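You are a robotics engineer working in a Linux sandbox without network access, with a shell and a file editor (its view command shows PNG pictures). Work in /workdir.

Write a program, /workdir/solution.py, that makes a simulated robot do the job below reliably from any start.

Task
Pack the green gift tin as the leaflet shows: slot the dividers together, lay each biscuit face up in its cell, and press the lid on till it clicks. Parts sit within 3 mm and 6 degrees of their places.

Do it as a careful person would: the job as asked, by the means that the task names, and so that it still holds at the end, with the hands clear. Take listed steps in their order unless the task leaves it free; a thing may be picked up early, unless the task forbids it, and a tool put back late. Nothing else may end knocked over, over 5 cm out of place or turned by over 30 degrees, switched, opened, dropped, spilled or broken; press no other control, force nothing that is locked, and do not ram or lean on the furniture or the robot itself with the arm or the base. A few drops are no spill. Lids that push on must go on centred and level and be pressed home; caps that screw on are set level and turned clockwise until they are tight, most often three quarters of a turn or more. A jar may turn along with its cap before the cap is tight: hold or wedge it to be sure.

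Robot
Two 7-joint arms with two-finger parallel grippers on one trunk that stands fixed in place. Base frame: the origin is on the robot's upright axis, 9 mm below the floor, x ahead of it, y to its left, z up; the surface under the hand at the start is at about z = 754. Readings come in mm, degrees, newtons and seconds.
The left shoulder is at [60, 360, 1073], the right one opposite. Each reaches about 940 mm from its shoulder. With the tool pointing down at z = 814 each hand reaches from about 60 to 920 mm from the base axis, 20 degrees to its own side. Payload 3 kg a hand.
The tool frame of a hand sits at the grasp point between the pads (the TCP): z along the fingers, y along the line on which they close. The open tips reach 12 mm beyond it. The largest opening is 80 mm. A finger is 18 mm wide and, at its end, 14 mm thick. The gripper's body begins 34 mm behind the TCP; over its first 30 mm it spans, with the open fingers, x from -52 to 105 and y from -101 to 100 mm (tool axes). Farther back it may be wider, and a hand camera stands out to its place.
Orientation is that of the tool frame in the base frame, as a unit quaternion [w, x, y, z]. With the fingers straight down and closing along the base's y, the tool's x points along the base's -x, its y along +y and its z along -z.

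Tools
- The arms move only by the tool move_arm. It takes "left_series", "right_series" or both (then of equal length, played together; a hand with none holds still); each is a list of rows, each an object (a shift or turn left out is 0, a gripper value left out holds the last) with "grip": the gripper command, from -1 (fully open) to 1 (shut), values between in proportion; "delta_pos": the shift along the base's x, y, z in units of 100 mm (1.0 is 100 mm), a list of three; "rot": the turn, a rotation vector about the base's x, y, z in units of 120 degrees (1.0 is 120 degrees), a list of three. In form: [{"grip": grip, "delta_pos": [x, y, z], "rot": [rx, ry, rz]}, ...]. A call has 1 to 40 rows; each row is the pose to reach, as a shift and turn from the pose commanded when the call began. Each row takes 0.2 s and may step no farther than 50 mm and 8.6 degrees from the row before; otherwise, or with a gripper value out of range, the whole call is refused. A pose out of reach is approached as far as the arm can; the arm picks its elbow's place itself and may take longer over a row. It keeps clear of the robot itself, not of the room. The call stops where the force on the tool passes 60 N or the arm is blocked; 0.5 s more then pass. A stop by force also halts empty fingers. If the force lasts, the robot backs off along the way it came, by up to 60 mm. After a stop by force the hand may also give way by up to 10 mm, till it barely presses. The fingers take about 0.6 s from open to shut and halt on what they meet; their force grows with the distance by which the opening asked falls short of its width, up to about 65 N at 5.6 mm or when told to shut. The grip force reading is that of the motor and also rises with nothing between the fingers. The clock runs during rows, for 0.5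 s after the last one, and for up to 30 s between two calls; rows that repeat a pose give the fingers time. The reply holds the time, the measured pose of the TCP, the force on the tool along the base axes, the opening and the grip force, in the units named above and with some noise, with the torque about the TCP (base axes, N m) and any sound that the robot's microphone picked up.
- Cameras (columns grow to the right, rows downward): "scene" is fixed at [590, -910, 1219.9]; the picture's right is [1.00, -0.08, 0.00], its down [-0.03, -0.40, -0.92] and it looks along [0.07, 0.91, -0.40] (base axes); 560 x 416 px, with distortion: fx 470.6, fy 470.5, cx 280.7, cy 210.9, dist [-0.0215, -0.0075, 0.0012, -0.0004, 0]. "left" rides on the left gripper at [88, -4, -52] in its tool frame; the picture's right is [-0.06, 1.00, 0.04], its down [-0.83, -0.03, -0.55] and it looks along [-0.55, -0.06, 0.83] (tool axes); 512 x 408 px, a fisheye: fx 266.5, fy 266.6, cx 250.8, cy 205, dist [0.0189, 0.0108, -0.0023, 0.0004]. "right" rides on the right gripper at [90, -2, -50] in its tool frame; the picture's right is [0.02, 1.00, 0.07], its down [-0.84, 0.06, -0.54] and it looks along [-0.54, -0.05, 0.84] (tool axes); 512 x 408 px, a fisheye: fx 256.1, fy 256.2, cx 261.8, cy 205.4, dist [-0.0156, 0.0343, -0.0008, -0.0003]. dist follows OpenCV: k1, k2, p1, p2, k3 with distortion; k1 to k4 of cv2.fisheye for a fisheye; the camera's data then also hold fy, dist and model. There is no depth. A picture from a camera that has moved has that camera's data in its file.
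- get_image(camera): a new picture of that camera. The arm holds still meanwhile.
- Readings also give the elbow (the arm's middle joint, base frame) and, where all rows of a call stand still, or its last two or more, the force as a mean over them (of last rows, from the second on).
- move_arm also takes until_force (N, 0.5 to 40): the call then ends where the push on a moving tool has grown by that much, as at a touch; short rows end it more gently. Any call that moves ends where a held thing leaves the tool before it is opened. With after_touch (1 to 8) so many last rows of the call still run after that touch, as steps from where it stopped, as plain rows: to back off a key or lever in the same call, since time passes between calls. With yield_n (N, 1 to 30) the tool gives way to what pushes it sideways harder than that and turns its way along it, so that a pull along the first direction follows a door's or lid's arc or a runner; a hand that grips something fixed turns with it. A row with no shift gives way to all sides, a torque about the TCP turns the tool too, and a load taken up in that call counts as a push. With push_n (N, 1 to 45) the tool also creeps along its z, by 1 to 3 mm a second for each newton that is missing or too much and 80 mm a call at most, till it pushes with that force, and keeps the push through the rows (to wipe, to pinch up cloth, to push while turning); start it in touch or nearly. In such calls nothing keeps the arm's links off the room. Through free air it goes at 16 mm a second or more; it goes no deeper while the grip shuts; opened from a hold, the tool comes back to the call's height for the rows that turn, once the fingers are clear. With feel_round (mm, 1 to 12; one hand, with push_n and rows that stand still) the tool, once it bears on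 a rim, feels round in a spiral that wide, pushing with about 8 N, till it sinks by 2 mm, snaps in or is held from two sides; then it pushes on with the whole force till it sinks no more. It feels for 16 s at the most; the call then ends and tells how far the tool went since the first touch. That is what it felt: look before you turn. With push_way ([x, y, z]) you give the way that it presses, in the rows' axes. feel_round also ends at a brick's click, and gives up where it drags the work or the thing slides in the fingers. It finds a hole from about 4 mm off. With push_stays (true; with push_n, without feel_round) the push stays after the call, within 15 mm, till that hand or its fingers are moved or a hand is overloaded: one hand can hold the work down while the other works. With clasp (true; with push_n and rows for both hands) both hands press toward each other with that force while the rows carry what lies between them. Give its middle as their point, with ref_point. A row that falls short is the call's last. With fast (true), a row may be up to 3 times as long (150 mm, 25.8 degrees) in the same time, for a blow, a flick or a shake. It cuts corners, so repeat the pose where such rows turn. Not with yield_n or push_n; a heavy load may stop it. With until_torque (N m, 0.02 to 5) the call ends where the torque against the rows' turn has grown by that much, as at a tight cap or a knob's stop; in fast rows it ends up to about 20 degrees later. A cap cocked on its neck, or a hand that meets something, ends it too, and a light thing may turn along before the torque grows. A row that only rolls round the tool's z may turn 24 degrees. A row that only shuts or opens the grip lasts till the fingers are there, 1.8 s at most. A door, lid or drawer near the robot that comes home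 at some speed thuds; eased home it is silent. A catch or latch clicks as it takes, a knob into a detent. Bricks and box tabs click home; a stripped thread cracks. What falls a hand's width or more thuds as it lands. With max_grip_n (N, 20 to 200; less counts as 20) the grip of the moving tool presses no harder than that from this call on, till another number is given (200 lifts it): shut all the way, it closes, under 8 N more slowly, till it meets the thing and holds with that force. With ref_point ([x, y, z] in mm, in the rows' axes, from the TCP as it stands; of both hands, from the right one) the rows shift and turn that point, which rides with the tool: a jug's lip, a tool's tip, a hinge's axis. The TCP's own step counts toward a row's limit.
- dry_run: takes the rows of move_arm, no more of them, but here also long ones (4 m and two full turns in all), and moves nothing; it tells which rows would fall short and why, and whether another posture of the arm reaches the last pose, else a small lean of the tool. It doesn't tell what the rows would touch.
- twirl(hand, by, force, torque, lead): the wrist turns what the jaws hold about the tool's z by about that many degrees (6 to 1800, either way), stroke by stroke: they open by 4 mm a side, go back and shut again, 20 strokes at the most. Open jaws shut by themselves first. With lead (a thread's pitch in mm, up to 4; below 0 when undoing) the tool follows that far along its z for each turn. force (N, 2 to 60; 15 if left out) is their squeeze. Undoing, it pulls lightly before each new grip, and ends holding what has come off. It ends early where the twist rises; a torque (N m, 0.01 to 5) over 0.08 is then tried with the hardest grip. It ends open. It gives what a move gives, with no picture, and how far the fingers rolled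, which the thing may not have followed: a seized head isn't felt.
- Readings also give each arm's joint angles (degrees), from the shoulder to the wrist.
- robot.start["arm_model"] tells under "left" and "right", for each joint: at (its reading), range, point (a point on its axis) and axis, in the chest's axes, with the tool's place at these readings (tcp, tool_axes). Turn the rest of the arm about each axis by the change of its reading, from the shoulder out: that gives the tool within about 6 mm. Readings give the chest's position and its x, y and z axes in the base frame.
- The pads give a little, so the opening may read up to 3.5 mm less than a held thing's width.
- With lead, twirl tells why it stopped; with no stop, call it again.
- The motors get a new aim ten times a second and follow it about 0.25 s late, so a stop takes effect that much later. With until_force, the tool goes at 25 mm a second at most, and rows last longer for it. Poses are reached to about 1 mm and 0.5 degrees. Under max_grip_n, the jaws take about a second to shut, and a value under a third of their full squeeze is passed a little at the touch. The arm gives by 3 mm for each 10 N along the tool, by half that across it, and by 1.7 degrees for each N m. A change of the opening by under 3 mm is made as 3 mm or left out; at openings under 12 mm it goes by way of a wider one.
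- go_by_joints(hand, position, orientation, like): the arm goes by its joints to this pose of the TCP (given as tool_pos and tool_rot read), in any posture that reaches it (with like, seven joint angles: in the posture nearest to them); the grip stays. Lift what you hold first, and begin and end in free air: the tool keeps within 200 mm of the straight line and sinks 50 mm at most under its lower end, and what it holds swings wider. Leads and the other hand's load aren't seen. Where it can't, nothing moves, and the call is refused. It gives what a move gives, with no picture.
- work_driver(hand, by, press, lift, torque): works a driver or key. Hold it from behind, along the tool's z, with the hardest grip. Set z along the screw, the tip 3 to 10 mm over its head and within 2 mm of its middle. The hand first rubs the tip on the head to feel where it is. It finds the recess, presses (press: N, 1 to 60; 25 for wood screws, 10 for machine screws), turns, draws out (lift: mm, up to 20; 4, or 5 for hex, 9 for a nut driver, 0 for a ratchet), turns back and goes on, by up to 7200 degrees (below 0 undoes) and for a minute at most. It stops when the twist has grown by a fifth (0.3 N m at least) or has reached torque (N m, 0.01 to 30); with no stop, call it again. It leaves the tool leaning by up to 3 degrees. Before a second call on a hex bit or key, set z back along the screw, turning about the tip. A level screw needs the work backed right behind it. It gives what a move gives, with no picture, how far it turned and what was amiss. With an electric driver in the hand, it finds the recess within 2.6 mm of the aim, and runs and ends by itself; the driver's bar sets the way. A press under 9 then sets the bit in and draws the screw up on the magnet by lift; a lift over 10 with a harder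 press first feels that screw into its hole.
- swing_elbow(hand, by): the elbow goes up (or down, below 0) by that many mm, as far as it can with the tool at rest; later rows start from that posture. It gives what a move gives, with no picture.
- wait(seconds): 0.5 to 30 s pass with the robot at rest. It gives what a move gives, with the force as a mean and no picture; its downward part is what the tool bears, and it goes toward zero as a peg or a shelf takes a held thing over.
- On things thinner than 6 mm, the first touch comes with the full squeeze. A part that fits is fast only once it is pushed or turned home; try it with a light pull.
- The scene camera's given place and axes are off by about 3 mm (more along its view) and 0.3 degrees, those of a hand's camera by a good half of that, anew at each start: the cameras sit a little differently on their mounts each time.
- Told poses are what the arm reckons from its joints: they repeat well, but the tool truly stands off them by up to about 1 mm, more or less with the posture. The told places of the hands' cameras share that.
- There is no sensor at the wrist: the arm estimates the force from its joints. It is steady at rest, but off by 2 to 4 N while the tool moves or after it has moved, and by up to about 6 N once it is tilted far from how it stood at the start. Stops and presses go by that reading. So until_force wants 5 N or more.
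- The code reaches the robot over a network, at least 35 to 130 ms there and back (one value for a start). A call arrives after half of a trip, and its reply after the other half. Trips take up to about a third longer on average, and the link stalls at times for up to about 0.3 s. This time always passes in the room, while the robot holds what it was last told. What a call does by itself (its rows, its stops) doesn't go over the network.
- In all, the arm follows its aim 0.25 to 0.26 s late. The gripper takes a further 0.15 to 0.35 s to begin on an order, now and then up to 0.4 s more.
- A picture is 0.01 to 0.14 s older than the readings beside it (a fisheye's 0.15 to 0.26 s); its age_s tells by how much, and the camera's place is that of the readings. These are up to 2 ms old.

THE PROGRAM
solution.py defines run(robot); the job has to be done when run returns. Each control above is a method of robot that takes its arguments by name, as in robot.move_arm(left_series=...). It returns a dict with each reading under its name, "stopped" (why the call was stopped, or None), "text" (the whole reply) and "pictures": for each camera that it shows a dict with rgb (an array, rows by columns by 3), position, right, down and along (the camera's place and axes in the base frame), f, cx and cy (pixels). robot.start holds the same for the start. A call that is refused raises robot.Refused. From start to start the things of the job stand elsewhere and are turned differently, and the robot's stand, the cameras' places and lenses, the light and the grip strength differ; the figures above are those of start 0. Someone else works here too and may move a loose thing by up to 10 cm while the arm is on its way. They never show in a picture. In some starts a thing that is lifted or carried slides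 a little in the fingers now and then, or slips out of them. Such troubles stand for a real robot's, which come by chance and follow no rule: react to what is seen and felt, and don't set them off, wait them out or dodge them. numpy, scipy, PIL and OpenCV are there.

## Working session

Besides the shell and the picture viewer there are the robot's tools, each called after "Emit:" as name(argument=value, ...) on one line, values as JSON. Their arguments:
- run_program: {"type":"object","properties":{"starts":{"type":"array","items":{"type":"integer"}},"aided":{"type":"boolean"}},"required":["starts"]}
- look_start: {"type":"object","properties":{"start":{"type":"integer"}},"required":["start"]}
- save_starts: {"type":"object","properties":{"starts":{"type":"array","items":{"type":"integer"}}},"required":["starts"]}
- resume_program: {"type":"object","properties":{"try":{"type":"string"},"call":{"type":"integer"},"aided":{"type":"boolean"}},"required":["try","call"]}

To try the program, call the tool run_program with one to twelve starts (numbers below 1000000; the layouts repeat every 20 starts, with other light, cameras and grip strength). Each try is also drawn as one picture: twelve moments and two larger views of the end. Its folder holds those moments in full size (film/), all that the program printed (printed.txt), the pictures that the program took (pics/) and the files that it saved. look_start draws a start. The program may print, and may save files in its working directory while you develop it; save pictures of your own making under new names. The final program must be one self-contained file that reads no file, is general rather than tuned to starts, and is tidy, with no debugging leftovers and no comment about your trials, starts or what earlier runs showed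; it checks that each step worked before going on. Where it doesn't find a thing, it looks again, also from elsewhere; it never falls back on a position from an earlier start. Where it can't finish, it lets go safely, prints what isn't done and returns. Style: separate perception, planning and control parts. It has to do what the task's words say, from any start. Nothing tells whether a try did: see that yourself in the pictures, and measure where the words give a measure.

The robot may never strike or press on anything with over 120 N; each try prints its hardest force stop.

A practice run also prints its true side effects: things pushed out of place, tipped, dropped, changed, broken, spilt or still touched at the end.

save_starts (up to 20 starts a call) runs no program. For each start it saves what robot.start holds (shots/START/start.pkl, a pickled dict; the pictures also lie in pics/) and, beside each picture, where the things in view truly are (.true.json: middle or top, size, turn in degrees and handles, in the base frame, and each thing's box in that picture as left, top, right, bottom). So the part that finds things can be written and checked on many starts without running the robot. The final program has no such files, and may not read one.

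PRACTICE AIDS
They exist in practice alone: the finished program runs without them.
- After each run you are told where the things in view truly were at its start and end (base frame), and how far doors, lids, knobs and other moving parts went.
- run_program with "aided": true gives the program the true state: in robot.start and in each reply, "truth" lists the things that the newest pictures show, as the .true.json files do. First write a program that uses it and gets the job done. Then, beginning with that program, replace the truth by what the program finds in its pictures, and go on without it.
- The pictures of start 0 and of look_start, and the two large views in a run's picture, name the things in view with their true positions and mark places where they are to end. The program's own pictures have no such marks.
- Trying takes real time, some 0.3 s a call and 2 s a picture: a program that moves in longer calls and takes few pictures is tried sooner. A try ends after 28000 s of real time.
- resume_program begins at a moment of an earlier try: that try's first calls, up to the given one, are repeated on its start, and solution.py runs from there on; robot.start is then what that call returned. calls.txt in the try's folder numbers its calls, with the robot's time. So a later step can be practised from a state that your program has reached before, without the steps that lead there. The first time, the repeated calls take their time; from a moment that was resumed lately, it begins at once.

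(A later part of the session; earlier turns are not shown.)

```bash
cd /workdir && cat src/a_head.py src/b_view.py
```

```text
"""Pack the gift tin: slot the dividers in, lay the biscuits in their cells, press the lid on.

Lengths are in mm and angles in degrees, in the robot's base frame. The sizes of the parts are
those of a set of scale 1; the scale of the set on the table is measured from its tin.
"""
from collections import Counter
from contextlib import suppress
from dataclasses import dataclass
from functools import partial
from itertools import islice, permutations, product

import cv2
import numpy as np
from scipy import ndimage
from scipy.optimize import least_squares
from scipy.spatial.transform import Rotation

# The set.
TIN_HALF, TIN_HEIGHT, TIN_FLOOR, TIN_WALL = 95.3, 40.0, 3.8, 3.0
CELL_PITCH = 64.0
CARD_HALF, CARD_HEIGHT, CARD_THICKNESS, RACK_TOP, RACK_GROOVE = 93.0, 32.0, 2.5, 37.2, 9.0
BISCUIT_RADIUS, BISCUIT_HEIGHT, SCALLOPS = 22.75, 15.3, 12
TRAY_FLOOR, TRAY_RIM = 4.0, 12.0
LID_HALF, LID_LINE, LID_SKIRT, LID_SEAT, KNOB_HEIGHT, KNOB_RADIUS = 100.5, 88.7, 12.0, 2.0, 24.0, 11.4
LID_FORCE, CLICK = 52.0, "snap"
TOLERANCE, TURN_TOLERANCE = 3.0, 6.0

# The leaflet: the biscuit for each cell, by the cell's steps from the middle of the tin.
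CELLS = {(1, 1): "chocolate", (1, -1): "chocolate", (-1, 1): "chocolate", (-1, -1): "chocolate",
         (1, 0): "apricot", (0, 1): "apricot", (0, -1): "apricot", (-1, 0): "apricot", (0, 0): "raspberry"}
SYMMETRY = {"chocolate": 360.0 / SCALLOPS, "apricot": 72.0, "raspberry": 360.0}

# Biscuits are brittle, so they are taken where their width is known best: across corners of their edge.
# For each kind: the angle between such grips, and how far under the width the fingers are told to go.
HOLDS = {"chocolate": (30.0, 1.9), "apricot": (22.5, 1.8), "raspberry": (22.5, 1.8)}

# The gripper, in its tool frame.
TIP, FINGER_HALF_WIDTH, FINGER_THICKNESS, WIDE_OPEN = 12.5, 9.0, 14.0, 80.0
PAD_FRONT, PAD_THICKNESS, PAD_START, PAD_END = 8.7, 9.7, -4.2, 10.0
GRIPPER_BODY = ([[x, y, -34.0] for x in (-28.0, 28.0) for y in (-101.0, -50.0, 50.0, 101.0)]
                + [[x, y, -42.0] for x in (-52.0, 60.0, 100.0) for y in (-25.0, 25.0)])
WEAKEST_GRIP, FULL_GRIP = 20, 200
HANDS_APART = 95.0
CLEAR_SLANT = 19.0
CLEAR_SIGHT = np.array([-np.sin(np.radians(CLEAR_SLANT)), 0.0, np.cos(np.radians(CLEAR_SLANT))])

EASY_POSTURE = [0.0, 0.0, 0.0, 120.0, 0.0, 60.0, 0.0]
ROUGH_TABLE_HEIGHT = 748.0
UP = np.array([0.0, 0.0, 1.0])
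FINGERS_DOWN = np.diag([-1.0, 1.0, -1.0])


class Trouble(Exception):
    """A step can't be finished."""


def require(result, complaint):
    if not result:
        raise Trouble(complaint)
    return result


# ---------------------------------------------------------------------------------------------
# Geometry
# ---------------------------------------------------------------------------------------------

def wrap(angle, period=360.0, around=0.0):
    return (angle - around + period / 2) % period - period / 2 + around


def turn(rotvec):
    return Rotation.from_rotvec(rotvec, degrees=True).as_matrix()


def rotvec_of(matrix):
    return Rotation.from_matrix(matrix).as_rotvec(degrees=True)


def about_z(angle):
    return turn(np.multiply.outer(angle, UP))


def heading(angle):
    angle = np.radians(angle)
    return np.stack([np.cos(angle), np.sin(angle), np.zeros_like(angle)], -1)


def bearing(vector):
    return np.degrees(np.arctan2(vector[..., 1], vector[..., 0]))


def length(vector):
    return np.linalg.norm(vector, axis=-1)


def flat_distance(a, b):
    return length((np.asarray(a) - b)[..., :2])


def at_height(point, z):
    return np.array([point[0], point[1], z], float)


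@dataclass
class Pose:
    """A frame, or a stack of frames: origin p, axes in the columns of R."""
    p: np.ndarray
    R: np.ndarray

    def __mul__(self, other):
        return Pose(self.p + other.p @ self.R.T, self.R @ other.R)

    def __getitem__(self, index):
        return Pose(self.p[index], self.R[index])

    def inverse(self):
        return Pose(-self.R.T @ self.p, self.R.T)

    def apply(self, points):
        return np.asarray(points, float) @ np.swapaxes(self.R, -1, -2) + self.p[..., None, :]

    def moved(self, shift):
        return Pose(self.p + shift, self.R)

    def raised(self, height):
        return self.moved(height * UP)

    def along(self, shift):
        return self.moved(self.R @ shift)

    def spun(self, angle):
        return Pose(self.p, self.R @ about_z(angle))

    def levelled(self):
        return Pose(self.p, about_z(self.yaw))

    @property
    def yaw(self):
        return bearing(self.R[..., :, 1]) - 90.0

    @property
    def lean(self):
        return np.degrees(np.arccos(np.minimum(1.0, np.abs(self.R[..., 2, 2]))))


def outside_square(points, pose, half):
    """How far points lie outside a level square round pose; below 0 within it."""
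    return np.abs(((points - pose.p) @ pose.R)[..., :2]).max(-1) - half


def hand_pose(tips, yaw, tilt=0.0):
    """The hand with its fingertips at a point. Its camera faces yaw; tilt above 0 lowers the camera."""
    R = about_z(yaw) @ turn(np.multiply.outer(tilt, [0.0, -1.0, 0.0])) @ FINGERS_DOWN
    return Pose(np.asarray(tips, float) - TIP * R[..., :, 2], R)



# ---------------------------------------------------------------------------------------------
# Perception
# ---------------------------------------------------------------------------------------------

# Tones are mixes of the logarithms of red, green and blue. A step in a tone does not depend on
# the camera's gain or colour cast.
BRIGHT = np.array([1.0, 1.0, 1.0]) / 3
RED = np.array([1.0, 0.0, 0.0])
BLUE = np.array([0.0, 0.0, 1.0])
WARM = np.array([0.6, 0.4, -1.0])
COCOA = np.array([-0.3, -0.9, 0.9])
GREEN = np.array([-0.8, 1.0, -0.2])
COOL = np.array([-1.0, 0.6, 0.4])


def camera_pose(picture):
    left, _, right = np.linalg.svd(np.array([picture["right"], picture["down"], picture["along"]], float).T)
    return Pose(np.array(picture["position"], float), left @ right)


class View:
    """A picture of a hand's camera, with its geometry and the gripper that stands in its way."""

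    def __init__(self, picture, mount, opening, mount_error=(0.0, 0.0, 0.0)):
        self.hand, self.opening = camera_pose(picture) * mount.inverse(), opening
        self.camera = self.hand * mount.moved(mount_error)
        self.focal = np.array([picture["f"], picture["fy"]])
        self.middle = np.array([picture["cx"], picture["cy"]]) - 0.5
        self.distortion = [*picture["dist"][::-1], 1.0]
        self.image = cv2.GaussianBlur(np.asarray(picture["rgb"], np.float32), (0, 0), 0.6) + 15.0

    def project(self, points):
        local = (points - self.camera.p) @ self.camera.R
        radius = length(local[..., :2]) + 1e-9
        angle = np.arctan2(radius, local[..., 2])
        gain = angle * np.polyval(self.distortion, angle ** 2) / radius
        return local[..., :2] * gain[..., None] * self.focal + self.middle

    def pixels_per_mm(self, points):
        return self.focal[0] / length(points - self.camera.p)

    def frames(self, points):
        pixels = self.project(points)
        inside = np.all((pixels > 3) & (pixels < np.array(self.image.shape[1::-1]) - 4), -1)
        return inside & (length(pixels - self.middle) < 0.53 * self.image.shape[1])

    def sees(self, points):
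        """Which points are in the picture and not behind the gripper."""
        eye = (self.camera.p - self.hand.p) @ self.hand.R
        rays = (points - self.camera.p) @ self.hand.R
        _, y, z = np.moveaxis(eye + rays * eye[0] / np.maximum(-rays[..., :1], 1e-6), -1, 0)
        aside = np.abs(y) - self.opening / 2
        finger = (z < 23.0) & (aside > np.maximum(-7.0, -z - 24.0)) & (aside < 22.0 + np.maximum(0.0, 4.0 - z))
        return self.frames(points) & ~finger & (z > -24.0)

    def slide(self, pose, z):
        """The pose slid along its line of sight to height z, and the factor by which its distance grew."""
        share = (z - self.camera.p[2]) / (pose.p[2] - self.camera.p[2])
        return Pose(self.camera.p + share * (pose.p - self.camera.p), pose.R), share

    def aim_at(self, z):
        """The point at height z in the middle of what the gripper leaves of the picture."""
        return self.slide(self.camera.moved(self.hand.R @ CLEAR_SIGHT), z)[0].p

    def at(self, pixels):
        rows = pixels.reshape(-1, *pixels.shape[-2:]).astype(np.float32)
        colours = cv2.remap(self.image, rows, None, cv2.INTER_LINEAR, borderMode=cv2.BORDER_REPLICATE)
        return colours.reshape(*pixels.shape[:-1], 3)

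    def colours(self, points):
        return np.log(self.at(self.project(points)))


@dataclass
class Outline:
    """Points on the edges of a thing. Seen along its tangent, the tone is higher on an edge's left."""
    points: np.ndarray
    tangents: np.ndarray
    tones: np.ndarray

    @classmethod
    def of_lines(cls, lines, tone, spacing):
        points, tangents = [], []
        for start, end in np.array(lines, float):
            count = max(3, int(length(end - start) / spacing))
            points += list(np.linspace(start, end, count))
            tangents += [(end - start) / length(end - start)] * count
        return cls(np.array(points), np.array(tangents), np.tile(tone, (len(points), 1)))

    @classmethod
    def of_square(cls, half, z, tone, corner=8.0):
        side = np.array([[half, corner - half, z], [half, half - corner, z]])
        return cls.of_lines([side @ about_z(angle).T for angle in (0, 90, 180, 270)], tone, 4.0)

    @classmethod
    def of_loop(cls, points, tone):
        tangents = np.roll(points, -1, 0) - np.roll(points, 1, 0)
        return cls(points, tangents / length(tangents)[:, None], np.tile(tone, (len(points), 1)))

    def __add__(self, other):
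        return Outline(np.vstack([self.points, other.points]), np.vstack([self.tangents, other.tangents]),
                       np.vstack([self.tones, other.tones]))


@dataclass
class Fit:
    pose: Pose
    scale: float
    seen: np.ndarray
    matched: np.ndarray

    @property
    def support(self):
        """The share of the outline in view that lies on edges of the pictures."""
        return self.matched.sum() / max(self.seen.sum(), 0.25 * len(self.seen))


def find_edges(view, points, tangents, tones, search):
    """For each point, the pixel of the best edge up to search mm to either side, its normal and its strength."""
    pixels = view.project(points)
    along = view.project(points + tangents) - pixels
    normals = along[:, ::-1] * [1, -1] / length(along)[:, None]
    span = np.maximum(2.5, search * view.pixels_per_mm(points))[:, None]
    offsets = np.arange(-np.ceil(span.max()) - 3, np.ceil(span.max()) + 3.1, 0.5)
    across = offsets[:, None] * normals[:, None]
    colours = sum(view.at((pixels + k * normals[:, ::-1] * [1, -1])[:, None] + across) for k in (-1, 0, 1)) / 3
    profiles = np.einsum("nkc,nc->nk", colours, tones / colours.mean(1))
    slope = 2 * ndimage.gaussian_filter1d(profiles, 1.2, axis=1, order=1)
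    peaks = (slope >= np.roll(slope, 1, 1)) & (slope > np.roll(slope, -1, 1)) & (np.abs(offsets) <= span)
    merit = np.where(peaks, slope * (1 - 0.5 * (offsets / span) ** 2), 0.0)
    rows, best = np.arange(len(points)), np.clip(merit.argmax(1), 1, len(offsets) - 2)
    before, peak, after = slope[rows, best - 1], slope[rows, best], slope[rows, best + 1]
    offset = offsets[best] + 0.25 * np.clip((after - before) / np.maximum(2 * peak - before - after, 1e-6), -1, 1)
    return pixels + offset[:, None] * normals, normals, merit[rows, best]


def fit_outline(views, outline, pose, scale, spread, search, visible=View.sees):
    """Move an outline onto the edges in the views.

    spread tells how far it may be off in its own x, y and z, in its turns about them and in percent
    of its scale; 0 holds a value fixed.
    """
    spread = np.array(spread, float)
    free = spread > 0

    def placed(values):
        change = np.zeros(7)
        change[free] = values * spread[free]
        return pose * Pose(change[:3], turn(change[3:6])), scale * (1 + change[6] / 100)

    def misses(values):
        frame, size = placed(values)
        points = frame.apply(size * outline.points)
        return np.array([np.sum((view.project(points) - pixels) * normals, 1)
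                         for view, (pixels, normals, _) in zip(views, edges)])

    values = np.zeros(free.sum())
    for share in (1.0, 0.6, 0.3, 0.1, 0.0):
        frame, size = placed(values)
        points, tangents = frame.apply(size * outline.points), outline.tangents @ frame.R.T
        edges = [find_edges(view, points, tangents, outline.tones, share * search) for view in views]
        seen = np.array([visible(view, points) for view in views])
        found = seen & np.array([strength > 0.03 for _, _, strength in edges])
        values = least_squares(lambda v: np.append(misses(v)[found], v), values,
                               loss="soft_l1" if share > 0.5 else "cauchy", f_scale=0.7).x
    allowed = [np.maximum(1.2, 0.5 * view.pixels_per_mm(points)) for view in views]
    return Fit(*placed(values), seen.sum(0), (found & (np.abs(misses(values)) < allowed)).sum(0))
```

```bash
cd /workdir && cat src/b_w_things.py
```

```text
def find_mount_error(view):
    """How far a hand's camera sits from its told place, by how it sees the finger pads; None if unclear."""
    x, y = PAD_FRONT, view.opening / 2 + PAD_THICKNESS
    pad = np.array([[[x, y, PAD_END - 1], [x, y, PAD_START + 3]], [[x - 3, y, PAD_START], [2 - x, y, PAD_START]],
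                    [[x, y - 6, PAD_END], [x, y - 2, PAD_END]]])
    fit = fit_outline([view], Outline.of_lines([*pad, *(pad[:, ::-1] * [1, -1, 1])], BRIGHT, 1.0),
                      view.hand, 1.0, [3, 3, 3, 0, 0, 0, 0], 7.0, View.frames)
    return (view.hand.p - fit.pose.p) @ view.hand.R if fit.support > 0.85 else None


def level_grid(middle, half, step, yaw=0.0):
    """A level square of points round middle, whose first index runs along yaw."""
    offsets = np.arange(-half, half + step / 2, step)
    return middle + offsets[:, None, None] * heading(yaw) + offsets[:, None] * heading(yaw + 90.0)


def peaks_of(score, least, apart):
    return zip(*np.nonzero((score > least) & (score == ndimage.maximum_filter(score, apart))))


def distinct(candidates, apart):
    """The poses of (score, pose) pairs, the best first, without those near a better one."""
    kept = []
    for _, pose in sorted(candidates, key=lambda pair: -pair[0]):
        if all(flat_distance(pose.p, other.p) > apart for other in kept):
            kept.append(pose)
    return kept


def best_fit(fits, least):
    return max((fit for fit in fits if fit and fit.support > least), key=lambda fit: fit.support, default=None)


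def spot_squares(view, z, tones, halves, step=3.0):
    """Rough poses of level squares at height z, into which one of the tones rises."""
    candidates = []
    for yaw in np.arange(0.0, 90.0, 3.0):
        grid = level_grid(view.aim_at(z), 390.0, step, yaw)
        image, seen = view.colours(grid) @ np.transpose(tones), view.sees(grid)
        sides = []
        for axis in (0, 1):
            slope = ndimage.gaussian_filter(image, (1, 1, 0), order=(1 - axis, axis, 0))
            for sign in (1, -1):
                evidence = np.tanh((sign * slope).max(-1).clip(0) ** 2 / 0.04 ** 2) * seen
                side = ndimage.uniform_filter1d(evidence, int(1.8 * min(halves) / step) | 1, 1 - axis)
                sides.append((side, sign, axis))
        for half in np.unique(np.round(halves / step)).astype(int):
            around = np.array([np.roll(side, sign * half, axis) for side, sign, axis in sides])
            score = (around.mean(0) + around.min(0)) / 2
            candidates += [(score[at], Pose(grid[at], about_z(yaw))) for at in peaks_of(score, 0.25, 15)]
    return distinct(candidates, 12.0)[:6]


# The tin. Its frame is at the middle of its rim.

TIN_RIM = Outline.of_square(TIN_HALF, -1.4, np.array([0.8, -0.4, 0.6]))


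def tin_silhouette(view, pose, scale):
    """The tin's edge against the table: along its rim, but along its foot where a wall is seen from outside."""
    outline = Outline.of_square(TIN_HALF + 0.9, -1.4, COOL)
    outward = np.cross(outline.tangents, UP) @ pose.R.T
    outline.points[outward @ (view.camera.p - pose.p) > TIN_HALF * scale, 2] = TIN_FLOOR - TIN_HEIGHT
    return outline


def fit_tin(view, pose, scale, spread, search, by_silhouette=True):
    """The tin near pose, by its rim or else by its silhouette; None unless two sides that meet are seen."""
    for outline, least in [(TIN_RIM, 0.6), (tin_silhouette(view, pose, scale), 0.75)][:1 + by_silhouette]:
        fit = fit_outline([view], outline, pose, scale, spread, search)
        if fit.support > least and fit.matched.reshape(2, 2, -1).sum((0, 2)).min() > 12:
            return fit
    return None


def track_tin(view, pose, scale):
    """The tin, if it stands within a few mm of pose; or None. Its silhouette is exact only from above."""
    from_above = bool(outside_square(view.camera.p, pose, TIN_HALF * scale) < 0.1 * (view.camera.p - pose.p)[2])
    return fit_tin(view, pose, scale, [3, 3, 1, 0, 0, 2, 0], 5.0, from_above)


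def spot_tin(view, z, scales):
    """What may be the open tin, taking its rim to be at height z; the clearest first."""
    squares = [pose for pose in spot_squares(view, z, [BLUE - RED, BLUE / 2], TIN_HALF * np.array(scales))
               if np.median(view.colours(level_grid(pose.p, 60.0, 5.0)) @ GREEN) < 0.2]
    fits = [best_fit([fit_tin(view, pose, scale, [4, 4, 0, 0, 0, 2, 2], 6.0) for scale in scales], 0.0)
            for pose in squares]
    return sorted(filter(None, fits), key=lambda fit: -fit.support)


def measure_tin(views, sightings):
    """The tin's pose and scale from several views, given how it may appear in the first; or None."""
    guesses = [(*views[0].slide(rough.pose, rough.pose.p[2] + rise), rough.scale)
               for rough in sightings for rise in np.arange(-21.0, 22.0, 7.0)]
    return best_fit([fit_outline(views, TIN_RIM, pose, share * scale, [5, 5, 8, 0, 0, 3, 4], 6.0)
                     for pose, share, scale in guesses], 0.78)


def gauge_tin(views, pairs, fit):
    """The fit of the tin to views, with its scale checked by pairs of views that differ only by a shift.

    What such a pair gives does not depend on how the camera sits on the hand.
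    """
    gauges = [fit_outline(pair, TIN_RIM, fit.pose, fit.scale, [5, 5, 8, 0, 0, 3, 4], 4.0) for pair in pairs]
    scale = np.mean([fit.scale] + 2 * [gauge.scale for gauge in gauges if abs(gauge.scale / fit.scale - 1) < 0.02])
    return fit_outline(views, TIN_RIM, fit.pose, scale, [3, 3, 3, 0, 0, 2, 0], 3.0)


# The lid. Its frame is at the middle of its top, under the knob.

def fit_lid(views, pose, scale, search):
    """The lid near pose, by the gold line round its top, which blur widens; or None."""
    half_width = np.hypot(0.9, 1.0 / views[0].pixels_per_mm(pose.p))
    outer, inner = (Outline.of_square(LID_LINE + sign * half_width, 0.0, sign * RED) for sign in (1, -1))
    rough = fit_outline(views, outer, pose, scale, [8, 8, 10, 4, 4, 4, 0], search)
    return best_fit([fit_outline(views, outer + inner, guess, scale, [3, 3, 3, 3, 3, 3, 0], 1.5)
                     for guess in (pose, rough.pose)], 0.55)


def spot_lid(view, z, scale):
    squares = spot_squares(view, z, [GREEN / 3], LID_HALF * scale * np.array([0.97, 1.0, 1.03, 1.06]))
    return best_fit([fit_lid([view], pose, scale, 12.0) for pose in squares], 0.6)


# The dividers. A card's frame is at the middle of its top edge, with x along it.

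CARD_SIDE = np.array([[[5 - CARD_HALF, -CARD_THICKNESS / 2, 0.0], [CARD_HALF - 5, -CARD_THICKNESS / 2, 0.0]]])
CARD_ENDS = np.array([[[CARD_HALF, -0.6, -4.5], [CARD_HALF, 0.6, -4.5]],
                      [[-CARD_HALF, 0.6, -4.5], [-CARD_HALF, -0.6, -4.5]]])
CARD_TONE = np.array([1.1, 0.2, -1.0])


def spot_cards(view, z, scale, width=0.0, step=2.0):
    """Rough poses of cards whose tops are at height z and that look that wide from above; the clearest first."""
    candidates, run, flank = [], int(2 * CARD_HALF * scale / step) | 1, int((12.0 + width / 3) / step)
    for yaw in np.arange(0.0, 90.0, 2.0):
        grid = level_grid(view.aim_at(z), 330.0, step, yaw)
        image, seen = ndimage.gaussian_filter(view.colours(grid) @ WARM, 0.7), view.sees(grid)
        for axis in (0, 1):
            ridge = image - np.maximum(np.roll(image, flank, 1 - axis), np.roll(image, -flank, 1 - axis))
            stripe = ndimage.uniform_filter1d(np.tanh(ridge.clip(0) / 0.15) * seen, run, axis, mode="constant")
            beyond = [np.roll(ndimage.uniform_filter1d(image, 5, axis), k * (run // 2 + 3), axis) for k in (1, -1)]
            ends = ndimage.uniform_filter1d(image, run, axis) - np.maximum(*beyond)
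            score = stripe * np.tanh(ends / 0.25)
            candidates += [(score[at], Pose(grid[at], about_z(yaw + 90.0 * axis))) for at in peaks_of(score, 0.2, 9)]
    flanks = np.array([[x, y, 0.0] for x in range(-80, 81, 10) for y in (-12.0, 12.0)])
    return [pose for pose in distinct(candidates, 22.0)
            if np.mean(view.colours(pose.apply(flanks)) @ GREEN > 0.3) < 0.25]


def fit_card(view, pose, scale, spread, search):
    """The card near pose, by its ends and those edges of its top that stand out in this view; or None."""
    aside = (view.camera.p - pose.p) @ pose.R[:, 1]
    sides = [CARD_SIDE * [sign, sign, 1] for sign in (1, -1) if sign * aside > -20.0]
    outline = Outline.of_lines(np.vstack([CARD_ENDS, *sides]), CARD_TONE, 4.0)
    return best_fit([fit_outline([view], outline, pose, scale, spread, search)], 0.6)


def fit_whole_card(view, pose, scale):
    """The card near pose, seen from its side with both its ends; or None."""
    fits = [fit_card(view, pose.along([x, 0.0, 0.0]), scale, [5, 5, 0, 0, 0, 2, 3], 11.0) for x in (0.0, -14.0, 14.0)]
    return best_fit([fit for fit in fits if fit and fit.matched[:6].sum() > 4 and 0.99 < fit.scale / scale < 1.03], 0.7)


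def measure_card(top, side, seat, scale):
    """The pose of the card that stands in, over or beside a seat, from a view along it and one across it; or None."""
    def ends_moved(pose, axis, amounts):
        return [pose * Pose(axis * (a + b) / 2, turn(np.cross([1, 0, 0], axis) * np.degrees((a - b) / 2 / CARD_HALF)))
                for a, b in product(amounts, repeat=2)]

    def line_up(pose):
        return fit_card(top, pose, scale, [0, 3, 0, 0, 0, 2, 0], 6.0)

    rough = best_fit(map(line_up, ends_moved(seat.raised(10.0), heading(90.0), np.arange(-24.0, 25.0, 8.0))), 0.6)
    lines = [line_up(pose) for pose in ends_moved(rough.pose, UP, (-10.0, 7.0, 24.0))] if rough else []
    fit = best_fit([fit_card(side, line.pose, scale, [2, 0, 5, 0, 3, 0, 1], 5.0) for line in lines if line], 0.6)
    return fit and fit.pose


def slot_contrast(view, pose, scale, depth):
    """How clearly a card has gaps, that far under its top edge, where slots would be."""
    along = CELL_PITCH / 2 * np.array([[-1.0], [1.0]]) + np.arange(-14.0, 14.1, 0.5)
    tone = view.colours(pose.apply(scale * along[..., None] * [1, 0, 0] - depth * UP)) @ CARD_TONE
    tone = ndimage.uniform_filter1d(tone, 5, 1)
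    return np.mean(np.median(tone, 1) - tone[:, 22:-22].min(1))


def has_slots_up(view, pose, scale):
    return slot_contrast(view, pose, scale, 0.5) > 0.2


# A fallen card has its own frame: at the middle of its upper face, with y toward the edge that belongs on top.

CARD_FACE = Outline.of_lines([np.array(line) * [sign, sign, 1] for sign in (1, -1) for line in (
    [[5 - CARD_HALF, -CARD_HEIGHT / 2, 0.0], [CARD_HALF - 5, -CARD_HEIGHT / 2, 0.0]],
    [[CARD_HALF, 3 - CARD_HEIGHT / 2, 0.0], [CARD_HALF, CARD_HEIGHT / 2 - 3, 0.0]])], CARD_TONE, 3.0)


def top_of_fallen(scale):
    """The usual frame of a card, in its frame as a fallen one."""
    return Pose(scale * np.array([0.0, CARD_HEIGHT, -CARD_THICKNESS]) / 2, turn([-90.0, 0.0, 0.0]))


def fit_fallen_card(views, guesses, table, scale):
    """The card that lies on a face near one of the guesses, level or with an end propped up; or None."""
    fits = [fit_outline(views, CARD_FACE, Pose(guess.p, guess.R @ turn([0.0, pitch, 0.0])), scale,
                        [6, 6, 8, 12, 6, 4, 0], 12.0) for guess in guesses for pitch in (0.0, -10.0, 10.0)]
    return best_fit([fit for fit in fits if fit.pose.lean < 40.0
                     and fit.pose.apply(scale * CARD_FACE.points)[:, 2].min() > table - 5.0], 0.75)


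def turned_for_slots(views, fallen, scale, slots_up):
    """The frame of a fallen card, turned so that the slots will open upward or downward as asked."""
    return (max if slots_up else min)(
        (fallen, fallen.spun(180.0)),
        key=lambda pose: sum(slot_contrast(view, pose * top_of_fallen(scale), scale, 7.0) for view in views))


# The biscuits. A biscuit's frame is at the middle of its face, with the motif upright along y.

ICINGS = {"chocolate": (21.3, COCOA), "apricot": (21.9, BLUE), "raspberry": (21.9, BLUE)}
SPOKES = np.arange(3.0, 360.0, 6.0)


@dataclass
class Biscuit:
    kind: str
    pose: Pose

    @property
    def lie(self):
        """Its pose, taken as level unless it clearly leans."""
        return self.pose if self.pose.lean > 6.0 else self.pose.levelled()


def motif_points(kind):
    """The edge of the window in a biscuit's face, anticlockwise."""
    if kind == "chocolate":
        return 8.7 * heading(SPOKES)
    if kind == "apricot":
        off_point = np.radians(np.abs(wrap(SPOKES - 90.0, 72.0)))
        return (6.9 / np.cos(off_point - np.radians(57.0)))[:, None] * heading(SPOKES)
    radii = np.interp(np.abs(wrap(SPOKES - 90.0)), [0, 12, 25, 42, 60, 75, 90, 110, 135, 160, 180],
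                      [6.0, 8.6, 10.8, 12.2, 12.0, 10.9, 9.2, 7.6, 7.1, 8.0, 10.0])
    return radii[:, None] * heading(SPOKES)


def icing_outline(kind):
    radius, tone = ICINGS[kind]
    angles = np.arange(0.0, 360.0, 3.75)
    return Outline.of_loop((radius + 0.4 * heading(SCALLOPS * angles)[:, :1]) * heading(angles), tone)


def window_outline(kind):
    return Outline.of_loop(motif_points(kind), -ICINGS[kind][1])


def ring_colours(view, pose, radii):
    return view.colours(pose.apply(np.multiply.outer(radii, heading(SPOKES))))


def likely_kinds(view, pose, scale):
    """What the biscuit whose face is about at pose may be, by the colour of its window; the likeliest first."""
    window, icing = (ring_colours(view, pose, scale * np.arange(inner, inner + 5.0)) for inner in (1.0, 14.0))
    red, green, blue = np.median(window, (0, 1)) - np.median(icing, (0, 1))
    if red - green < 0.2 and green > -0.27:
        return ["chocolate", "apricot"]
    return ["apricot", "raspberry"] if green > 0.88 * blue else ["raspberry", "apricot"]


def scallop_turn(view, pose, kind, scale):
    """The turn from pose that puts the nearest scallop of the biscuit's edge on its x."""
    radius, tone = ICINGS[kind]
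    return bearing(ring_colours(view, pose, scale * (radius - 0.6)) @ tone @ heading(SCALLOPS * SPOKES)) / SCALLOPS


def motif_turn(view, pose, kind, scale):
    """A turn from pose that sets the biscuit's motif upright."""
    if kind == "chocolate":
        return scallop_turn(view, pose, kind, scale)
    face = ring_colours(view, pose, scale * np.arange(1.0, 16.0)) @ ICINGS[kind][1]
    face = np.median(face[-2:]) - face
    window = np.clip(2 * face / max(np.median(face[:5]), 0.2), 0, 1).sum(0)
    harmonics = np.fft.rfft(window) * np.conj(np.fft.rfft(length(motif_points(kind))))
    harmonics[:2] = 0.0
    return np.argmax(np.fft.irfft(harmonics, 360))


def squared_up(view, pose, kind, scale):
    """The biscuit at pose, in that one of its upright turns which has a scallop on its x."""
    uprights = np.arange(0.0, 360.0, SYMMETRY[kind])
    misses = np.abs(wrap(uprights - scallop_turn(view, pose, kind, scale), 360.0 / SCALLOPS))
    return Biscuit(kind, pose.spun(uprights[misses.round(1).argmin()]))


def fit_face(views, biscuit, scale, spread, search):
    """A biscuit's pose, moved onto the edges in the views, and how well they bear out its icing and its window."""
    icing = icing_outline(biscuit.kind)
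    fit = fit_outline(views, icing + window_outline(biscuit.kind), biscuit.pose, scale, spread, search)
    parts = slice(len(icing.points)), slice(len(icing.points), None)
    return fit.pose, *(Fit(fit.pose, scale, fit.seen[part], fit.matched[part]).support for part in parts)


def find_biscuit(views, pose, scale, search):
    """Whichever biscuit lies face up within search mm of pose, or None. Several views also give its height."""
    view, free, found = views[-1], 3.0 * (len(views) > 1), {0.0: None}
    for rank, kind in enumerate(likely_kinds(view, pose, scale)):
        face = fit_outline(views, icing_outline(kind), pose, scale, [search, search, free, 0, 0, 0, 0], search).pose
        rough = squared_up(view, face.spun(motif_turn(view, face, kind, scale)), kind, scale)
        face, icing, window = fit_face(views, rough, scale, [1, 1, *[free] * 3, 2, 2], 1.5)
        if 0.6 * icing + 0.4 * window > 0.65 and window > 0.45:
            found[icing + window - 0.12 * rank] = squared_up(view, face, kind, scale)
    return found[max(found)]


def most_typical(sightings):
    """Of several sightings of one biscuit, the one that differs least from the others; None if there is none."""
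    def difference(a, b):
        return length(a.pose.p - b.pose.p) + abs(wrap(a.pose.yaw - b.pose.yaw, SYMMETRY[a.kind])) / 2

    return min(sightings, key=lambda a: sum(difference(a, b) + 10.0 * (a.kind != b.kind) for b in sightings),
               default=None)


def track_held_biscuit(view, held, scale):
    """How a biscuit lies between the fingers now, given how it lay when taken; both in the hand's frame."""
    face, icing, _ = fit_face([view], Biscuit(held.kind, view.hand * held.pose), scale, [0, 0, 2, 3, 3, 8, 0], 3.0)
    return view.hand.inverse() * face if icing > 0.5 else held.pose


def spot_faces(view, middle, scale, half, step=1.5):
    """Rough places of rings of icing at the height of middle, the clearest first."""
    grid = level_grid(middle, half + 30.0, step)
    image = ndimage.gaussian_filter(view.colours(grid), (1.2, 1.2, 0))

    def ring(radius):
        shifts = np.round(radius * scale / step * heading(np.arange(0.0, 360.0, 30.0))).astype(int)
        return np.array([np.roll(image, shift[:2], (0, 1)) for shift in shifts])

    icing = ring(16.0)
    colour = icing.mean(0)
    score = (np.minimum(length(image - colour), 1.5 * np.sort(length(ring(28.0) - colour), 0)[2:8].mean(0))
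             - 1.5 * length(icing - colour).mean(0)) * view.sees(grid) * (flat_distance(grid, middle) < half)
    return distinct([(score[at], Pose(grid[at], np.eye(3))) for at in peaks_of(score, 0.15, 9)], 25.0)


def biscuit_at(view, pose, scale, within):
    """The biscuit whose face is level with pose and within that many mm of it, or None."""
    middles = level_grid(pose.p, within, 1.5, pose.yaw).reshape(-1, 1, 1, 3)
    rings = scale * np.multiply.outer([2.5, 5.0, 14.5, 18.5], heading(np.arange(0.0, 360.0, 30.0)))
    warmth = view.colours((middles + rings).reshape(len(middles), -1, 3)).reshape(-1, 2, 24, 3) @ WARM
    middle = middles[np.argmax(warmth.mean(2) @ [1, -1] - warmth[:, 1].std(1))].ravel()
    return find_biscuit([view], Pose(middle, pose.R), scale, 3.0)


def spot_biscuits(views, table, scale):
    """The biscuits on the table, the tray or the tin. Two views tell them from those that the leaflet shows."""
    found, heights = [], table + scale * np.arange(12.0, 62.0, 2.0)
    for view in views:
        for place in spot_faces(view, view.aim_at(table + (TRAY_FLOOR + BISCUIT_HEIGHT) * scale), scale, 330.0)[:25]:
            poses = [view.slide(place, z)[0] for z in heights]
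            patches = np.array([level_grid(pose.p, 16.0, 2.0) for pose in poses])
            pose = poses[np.std(views[0].colours(patches) - views[1].colours(patches), (1, 2)).sum(1).argmin()]
            new = all(flat_distance(pose.p, biscuit.pose.p) > 15.0 for biscuit in found)
            if new and all(each.sees(pose.p) for each in views):
                found += filter(None, [find_biscuit(views, pose, scale, 3.0)])
    return found


def spot_tray_rim(view, biscuits, table, scale):
    """Points of the tray's dark rim where it runs near biscuits."""
    middles = np.array([at_height(biscuit.pose.p, table + TRAY_RIM * scale) for biscuit in biscuits])
    rings = np.multiply.outer(np.arange(30.0, 50.0, 5.0), heading(np.arange(0.0, 360.0, 10.0)))
    points = (middles[:, None, None] + rings).reshape(-1, 3)
    shade = view.colours(points) @ BRIGHT
    bare = view.sees(points) & (flat_distance(points[:, None], middles).min(1) > 29.0)
    return points[bare & (shade < np.median(shade) - 0.55)]
```

```bash
cd /workdir && cat src/c_reach.py src/d_plan.py src/e_arm.py
```

```text
# ---------------------------------------------------------------------------------------------
# Planning
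# ---------------------------------------------------------------------------------------------

class Reach:
    """What an arm can reach and how it gives under load, from the robot's own arm model."""

    def __init__(self, start, side):
        model = start["arm_model"][side]
        shoulder, elbow, wrist = np.array(model["point"])[[1, 3, 5]]
        hand = np.array(model["tcp"]) - wrist
        along = hand @ model["axis"][6]
        self.shoulder = np.array(start["chest position"]) + shoulder
        self.span = length(elbow - shoulder) + length(wrist - elbow)
        self.hand_length, self.hand_offset = abs(along), np.sqrt(hand @ hand - along ** 2)
        low, high = sorted(-np.sign(along) * np.array(model["range"][6]))
        self.twist_middle, self.twist_range = (low + high) / 2, (high - low) / 2

    def slack(self, pose):
        """How far the arm is from being fully stretched."""
        along = pose.R[..., :, 2]
        flange = pose.p - self.hand_length * along - self.shoulder
        axial = np.sum(flange * along, -1)
        radial = np.sqrt(np.maximum(np.sum(flange ** 2, -1) - axial ** 2, 0.0))
        return self.span - np.hypot(axial, radial - self.hand_offset)

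    def twist(self, pose):
        """The wrist's turn from the posture with the camera on the shoulder's side."""
        home = np.einsum("...i,...ij->...j", self.shoulder - pose.p, pose.R)
        return wrap(bearing(home), around=self.twist_middle)

    def yaw(self, pose):
        """The hand's yaw, counted the way round that the wrist can go."""
        return wrap(pose.yaw, around=self.twist(pose) + bearing(pose.p - self.shoulder))

    def cost(self, pose):
        """0 for a comfortable pose, more near the arm's limits, infinite beyond them."""
        slack, twist = self.slack(pose), self.twist(pose)
        spare = self.twist_range - np.abs(twist - self.twist_middle)
        cost = (np.maximum(0.0, 25.0 - slack) ** 2 / 25.0 + np.maximum(0.0, 30.0 - spare) / 3.0
                + np.abs(twist) / 60.0)
        return np.where((slack > 2.0) & (spare > 10.0), cost, np.inf)

    def drawn_in(self, pose, slack):
        """The pose, shifted toward the shoulder as far as it takes to leave that much slack."""
        for _ in range(6):
            lack = slack - self.slack(pose)
            if lack > 0:
                pose = pose.moved(lack * heading(bearing(self.shoulder - pose.p)))
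        return pose

    def give(self, pose):
        """Shift and turn of the tool for each mm that an upward force lifts it off its aim."""
        arm = pose.p - self.shoulder
        outward, radius = heading(bearing(arm)), length(arm[:2])
        return UP - 0.65 * arm[2] / radius * outward, np.degrees(1.1 / radius) * np.cross(outward, UP)

    def path(self, start, goal, step):
        """Poses from start to goal, at most step apart, that ease in and out and stay in reach."""
        spin = self.yaw(goal) - self.yaw(start)
        swing = rotvec_of(about_z(-spin) @ goal.R @ start.R.T)
        slack = min(self.slack(start), self.slack(goal), 15.0) - 1.0
        count = int(np.ceil(1.3 * max(length(goal.p - start.p) / step, (abs(spin) + length(swing)) / 8.0, 0.1)))
        while True:
            shares = np.arange(1, count + 1) / count
            shares -= 0.3 * np.sin(2 * np.pi * shares) / (2 * np.pi)
            poses = [self.drawn_in(Pose(start.p + t * (goal.p - start.p),
                                        about_z(t * spin) @ turn(t * swing) @ start.R), slack) for t in shares]
            if length(np.diff([start.p] + [pose.p for pose in poses], axis=0)).max() < 48.0:
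                return poses
            count += 2


ALL_ROUND = np.arange(0.0, 360.0, 6.0)


def card_seat(tin, scale, number):
    """Cards 0 and 1 stand along the tin with their slots up, cards 2 and 3 across them."""
    place = [0.0, CELL_PITCH * (number % 2 - 0.5), TIN_FLOOR + CARD_HEIGHT - TIN_HEIGHT]
    return tin.spun(-90.0 * (number // 2)).along(scale * np.array(place))


def biscuit_seat(tin, scale, cell):
    return tin.along(scale * np.array([*CELL_PITCH * np.array(cell), TIN_FLOOR + BISCUIT_HEIGHT - TIN_HEIGHT]))


def misplacement(biscuit):
    """For a biscuit given in its seat's frame: the shift and the turn that would seat it."""
    return at_height(-biscuit.pose.p, 0.0), wrap(-biscuit.pose.yaw, SYMMETRY[biscuit.kind])


def tolerance_used(biscuit):
    shift, spin = misplacement(biscuit)
    return max(length(shift) / TOLERANCE, abs(spin) / TURN_TOLERANCE)


def plan_look(reach, camera, target, distance, yaws, slant):
    """A hand pose that sees target from a distance, slant degrees off straight down, or more if reach demands."""
    yaw, extra = (grid.ravel() for grid in np.meshgrid(yaws, np.arange(0.0, 38.0 - slant, 4.0)))
    axes = hand_pose(target, yaw, slant + extra - CLEAR_SLANT).R
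    hands = Pose(target - axes @ (camera + distance * CLEAR_SIGHT), axes)
    costs = np.minimum(reach.cost(hands) + extra / 4.0, 1000.0 - reach.slack(hands) + 5 * np.abs(reach.twist(hands)))
    return reach.drawn_in(hands[costs.argmin()], 10.0)


def grasps(depth, yaws=ALL_ROUND, tilts=(0.0, -10.0, 10.0, -18.0, 18.0, -25.0, -30.0)):
    """Hand poses in a part's frame whose fingertips reach that deep under its origin.

    Tilted fingers are set with their lower corner nearer to the origin.
    """
    yaw, tilt = (grid.ravel() for grid in np.meshgrid(yaws, tilts))
    hands = hand_pose(-depth * UP, yaw, tilt)
    return hands.moved(1.3 * FINGER_HALF_WIDTH * hands.R[:, 2:, 0] * hands.R[:, :, 0])


def edge_grasps(depth, yaws=(0.0, 180.0)):
    return grasps(depth, yaws, (0.0, -8.0, 8.0, -16.0, 16.0))


@dataclass
class Carry:
    """A way to bring a part to its seat: the arm, its grasp, and how the part is turned on the seat."""
    cost: float
    side: str
    grasp: Pose
    spin: float


def plan_carry(reaches, side_at_work, part, seat, symmetry, options, costs=0.0):
    """The easiest carry with one of the grasps in options; its cost is infinite if there is none."""
    carries = []
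    for side, reach in reaches.items():
        fetching = (part * options).raised(20.0)
        so_far = costs + 2.0 * (side != side_at_work) + options.lean / 3.0 + reach.cost(fetching)
        for spin in np.arange(0.0, 360.0, symmetry):
            placing = (seat.spun(spin) * options).raised(30.0)
            total = so_far + reach.cost(placing) + np.abs(reach.yaw(placing) - reach.yaw(fetching)) / 100.0
            carries.append(Carry(total.min(), side, options[total.argmin()], spin))
    return min(carries, key=lambda carry: carry.cost)


def fingertips(opening):
    return [[x, side * (opening / 2 + y), TIP] for x in (-FINGER_HALF_WIDTH, 0.0, FINGER_HALF_WIDTH)
            for y in (0.0, FINGER_THICKNESS / 2, FINGER_THICKNESS) for side in (1, -1)]


def crowding(hands, opening, neighbours, tray_rim, tin, scale):
    """For each hand pose, a cost for coming near other biscuits, the tray's rim or the tin."""
    fingers = fingertips(opening)
    points = hands.apply(fingers + GRIPPER_BODY)
    gaps = [np.maximum(outside_square(points, tin, (TIN_HALF + 2) * scale), points[..., 2] - tin.p[2])]
    gaps += [np.maximum(flat_distance(points, top) - BISCUIT_RADIUS * scale, points[..., 2] - top[2])
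             for top in neighbours]
    to_rim = flat_distance(points[:, :len(fingers), None], tray_rim).min((1, 2), initial=np.inf)
    return np.maximum(0.0, 7.0 - np.min(gaps, (0, 2))) ** 2 / 2 + np.clip(7.0 - to_rim, 0.0, 3.0) * 2


def delivering(hand, held, goal):
    """The hand, turned about the upright and shifted so that what it holds lies at goal."""
    axes = about_z(goal.yaw - held.yaw) @ hand.R
    return Pose(goal.p - axes @ (hand.inverse() * held).p, axes)


def twisting(hand, shift, spin, twist):
    """Poses that shift the fingertips and turn them about the upright, twisting once to either side on the way."""
    tips = hand.along(TIP * UP)
    return [Pose(tips.p + share * shift, about_z(share * spin + extra) @ tips.R).along(-TIP * UP)
            for share, extra in ((0.25, twist), (0.75, -twist), (1.0, 0.0))]


def room_in_tin(hand, opening, tin, scale, cards):
    """How far a hand keeps from the walls of the tin and from the first cards in it."""
    tips, body = hand.apply(fingertips(opening)), hand.apply(GRIPPER_BODY)
    seats = [card_seat(tin, scale, number) for number in range(cards)]
    gaps = [np.maximum(np.abs(outside_square(tips, tin, TIN_HALF * scale - 3.0)) - 2.0, tips[:, 2] - tin.p[2] + 9.0),
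            np.maximum(outside_square(body, tin, TIN_HALF * scale), body[:, 2] - tin.p[2] + 3.0)]
    gaps += [np.maximum(np.abs((tips - seat.p) @ seat.R[:, 1]), tips[:, 2] - seat.p[2] + 9.0) for seat in seats]
    return np.concatenate(gaps).min()


@dataclass
class Handover:
    """A way to stand a fallen card up: one arm takes it by its edges, then the other by its faces for a carry."""
    cost: float
    side: str
    grasp: Pose
    meeting: Pose
    carry: Carry


def plan_handovers(reaches, fallen, tin, scale, number):
    """The ways to bring a fallen card to the seat of that number, the easiest first."""
    plans, seat = [], card_seat(tin, scale, number)
    between = np.mean([reach.shoulder for reach in reaches.values()], 0) + [500.0, 0.0, -130.0]
    for (giver, taker), end, out in product(permutations(reaches), (1.0, -1.0), scale * np.array([72.0, 58.0, 44.0])):
        edges = grasps(6.0, [90.0 + 90.0 * end], (0.0, -10.0, 10.0, -20.0, 20.0)).moved([end * out, 0.0, 0.0])
        room = np.array([room_in_tin(hand, CARD_HEIGHT * scale + 6.0, tin, scale, number) for hand in fallen * edges])
        costs = reaches[giver].cost(fallen * edges) + edges.lean / 2 + np.maximum(0.0, 7.0 - room) ** 2 - out / 5
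        faces = edge_grasps(15.0, [90.0 - 90.0 * end]).moved([end * (out - HANDS_APART), 0.0, 0.0])
        carry = min((plan_carry({taker: reaches[taker]}, taker, seat.spun(spin), seat, 180.0, faces)
                     for spin in (0.0, 180.0)), key=lambda each: each.cost)
        grasp, toward = edges[costs.argmin()], bearing(reaches[taker].shoulder - reaches[giver].shoulder)
        meeting = min((Pose(between, about_z(toward - 90.0 + veer) @ turn([45.0, 0.0, 0.0])) for veer in (0, -25, 25)),
                      key=lambda pose: reaches[giver].cost(pose * grasp)
                      + reaches[taker].cost(pose * top_of_fallen(scale) * carry.grasp))
        plans.append(Handover(costs.min() + carry.cost, giver, grasp, meeting, carry))
    return sorted((plan for plan in plans if np.isfinite(plan.cost)), key=lambda plan: plan.cost)


def plan_pull(tin, scale, needs, keep_off):
    """The shortest shift of the tin that gives each (reach, slack) of needs and clears each (point, gap)."""
    shifts = np.multiply.outer(np.arange(0.0, 170.0, 5.0), heading(np.arange(150.0, 211.0, 5.0))).reshape(-1, 3)
    costs = length(shifts) - shifts[:, 0]
    for reach, slack in needs:
        costs += 10.0 * np.maximum(0.0, slack - reach.slack(hand_pose(tin.p + shifts, 0.0)))
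    intrusions = [gap - outside_square(point - share * shifts, tin, TIN_HALF * scale)
                  for point, gap in keep_off for share in (0.25, 0.5, 0.75, 1.0)]
    return shifts[np.argmin(costs + 3.0 * np.max(intrusions, 0, initial=0.0))]


# ---------------------------------------------------------------------------------------------
# Control
# ---------------------------------------------------------------------------------------------

class Arm:
    """One arm with its gripper and camera. Moves are given as poses in the base frame."""

    def __init__(self, robot, side):
        self.robot, self.side, self.reach = robot, side, Reach(robot.start, side)
        self.rest = hand_pose(self.reach.shoulder * [1, 1.15, 1] + [350.0, 0.0, -50.0], 0.0)
        self.heard, self.taken_from = "", None
        self._read(robot.start)
        self.aim = self.pose
        self.mount = self.pose.inverse() * camera_pose(robot.start["pictures"][side])
        self.mount_errors = []

    def _read(self, reply):
        w, x, y, z = reply[self.side + "_tool_rot"]
        self.pose = Pose(np.array(reply[self.side + "_tool_pos"], float), Rotation.from_quat([x, y, z, w]).as_matrix())
        self.joints = reply[self.side + "_joint angles"]
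        self.upward_force = reply[self.side + "_wrist_force"][2]
        self.opening, self.squeeze = reply[self.side + "_grip_width"], reply[self.side + "_grasp_force"]
        self.heard += str(reply.get("heard") or "")

    def _send(self, poses, opening=None, **options):
        """One call of move_arm. True if it ended early."""
        grip = {} if opening is None else {"grip": float(np.clip(1 - 2 * opening / WIDE_OPEN, -1, 1))}
        rows = [{"delta_pos": ((pose.p - self.aim.p) / 100).tolist(),
                 "rot": (rotvec_of(pose.R @ self.aim.R.T) / 120).tolist(), **grip} for pose in poses]
        reply = self.robot.move_arm(**{self.side + "_series": rows}, **options)
        self._read(reply)
        fell_short = bool(reply["stopped"]) or "out of reach" in reply["text"]
        self.aim = self.pose if fell_short else poses[-1]
        if "left the tool" in (reply["stopped"] or ""):
            self.taken_from = None
            raise Trouble("it left the fingers")
        return fell_short

    def _follow(self, goals, step, **options):
        poses = [pose for start, goal in zip([self.aim, *goals], goals) for pose in self.reach.path(start, goal, step)]
        poses.append(poses[-1])
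        return not any(self._send(poses[first:first + 40], **options) for first in range(0, len(poses), 40))

    def _straighten(self):
        """Undo the elbow's drift to the side, which would take it toward walls and the shoulder to its stops."""
        if abs(self.joints[2]) > 40.0:
            with suppress(self.robot.Refused):
                self._read(self.robot.swing_elbow(hand=self.side, by=200))
                self.aim = self.pose
        if abs(self.joints[2]) > 100.0:
            ahead = hand_pose(self.reach.shoulder + [540.0, 0.0, -20.0], 0.0)
            self.move(ahead)
            x, y, z, w = Rotation.from_matrix(ahead.R).as_quat()
            self._read(self.robot.go_by_joints(hand=self.side, position=ahead.p.tolist(), orientation=[w, x, y, z],
                                               like=EASY_POSTURE))
            self.aim = self.pose

    def is_at(self, pose, within):
        return length(pose.p - self.pose.p) < within and length(rotvec_of(pose.R @ self.pose.R.T)) < within

    def move(self, *goals, step=40.0, opening=None):
        arrived = self._follow(goals, step, opening=opening) or self.is_at(goals[-1], 6.0)
        require(arrived, "the arm was stopped on its way")

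    def travel(self, goal, clear_height, opening=None):
        """Go to goal through free air, moving sideways only at or above clear_height."""
        if self.aim.p[2] < clear_height - 1.0:
            self.move(self.aim.raised(clear_height - self.aim.p[2]))
        self._straighten()
        self.move(goal.raised(max(0.0, clear_height - goal.p[2])), goal, opening=opening)
        if not self.is_at(goal, 1.2):
            self.aim = self.pose
            self.move(goal)

    def lower(self, goal):
        """Go gently to goal. False if the hand touched something before it was there."""
        return self._follow([goal], 5.0, until_force=8.0) or self.is_at(goal, 1.5)

    def press(self, line, limit, step=3.0, sound=None):
        """Push down along the upright through line till a sound, or till the force passes limit(height over line).

        The arm gives sideways as well as upward, so its aim is led off the line to make up for that.
        The hand ends unloaded; the height at which it stopped is returned.
        """
        rest, self.heard = self.upward_force, ""
        shift, spin = self.reach.give(line)
        while True:
            height, sag = self.pose.p[2] - line.p[2], max(0.0, self.pose.p[2] - self.aim.p[2])
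            loaded = sag > 1.0
            if height < -14.0 or sag > 45.0 or (sound and sound in self.heard):
                break
            if loaded and self.upward_force - rest > limit(height):
                break
            lead = loaded * (sag + step / 2)
            if self._send([Pose(at_height(line.p - lead * shift, self.aim.p[2] - step), turn(-lead * spin) @ line.R)]):
                break
        height = self.pose.p[2] - line.p[2]
        self.move(self.pose, step=10.0)
        return height

    def rub(self, shift, spin):
        """Settle lightly on what lies just under the fingertips, then shift and turn it.

        It is twisted to and fro on the way, so that it slides easily and doesn't drag along what it lies on.
        """
        forces = [self.upward_force]
        while len(forces) < 15 and self.upward_force < np.median(forces) + 2.2:
            self._send([self.aim.raised(-0.6)])
            forces.append(self.upward_force)
        self.move(*twisting(self.aim, shift, spin, 12.0), step=2.0)

    def open_to(self, opening, force=FULL_GRIP):
        self._send([self.aim] * 3, opening, max_grip_n=force)

    def clamp(self, thickness, force=FULL_GRIP):
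        """Shut the fingers on a sturdy thing."""
        self.open_to(0.0, force)
        self.taken_from = self.aim
        require(max(0.3, thickness - 4.0) < self.opening < thickness + 3.0, "the fingers missed it")

    def cradle(self, opening):
        """Hold a brittle thing with the weakest grip, at an opening only a little under its width."""
        self.open_to(opening, WEAKEST_GRIP)
        self.taken_from = self.aim
        require(self.squeeze > 1.5, "the fingers missed it")

    def release(self):
        self.taken_from = None
        self.open_to(max(14.0, self.opening + 5.0))

    def look(self):
        picture = self.robot.get_image(camera=self.side)["pictures"][self.side]
        if self.opening > WIDE_OPEN - 5.0 and len(self.mount_errors) < 5:
            error = find_mount_error(View(picture, self.mount, self.opening))
            self.mount_errors += [] if error is None else [error]
        return View(picture, self.mount, self.opening, np.median(self.mount_errors or [np.zeros(3)], 0))
```

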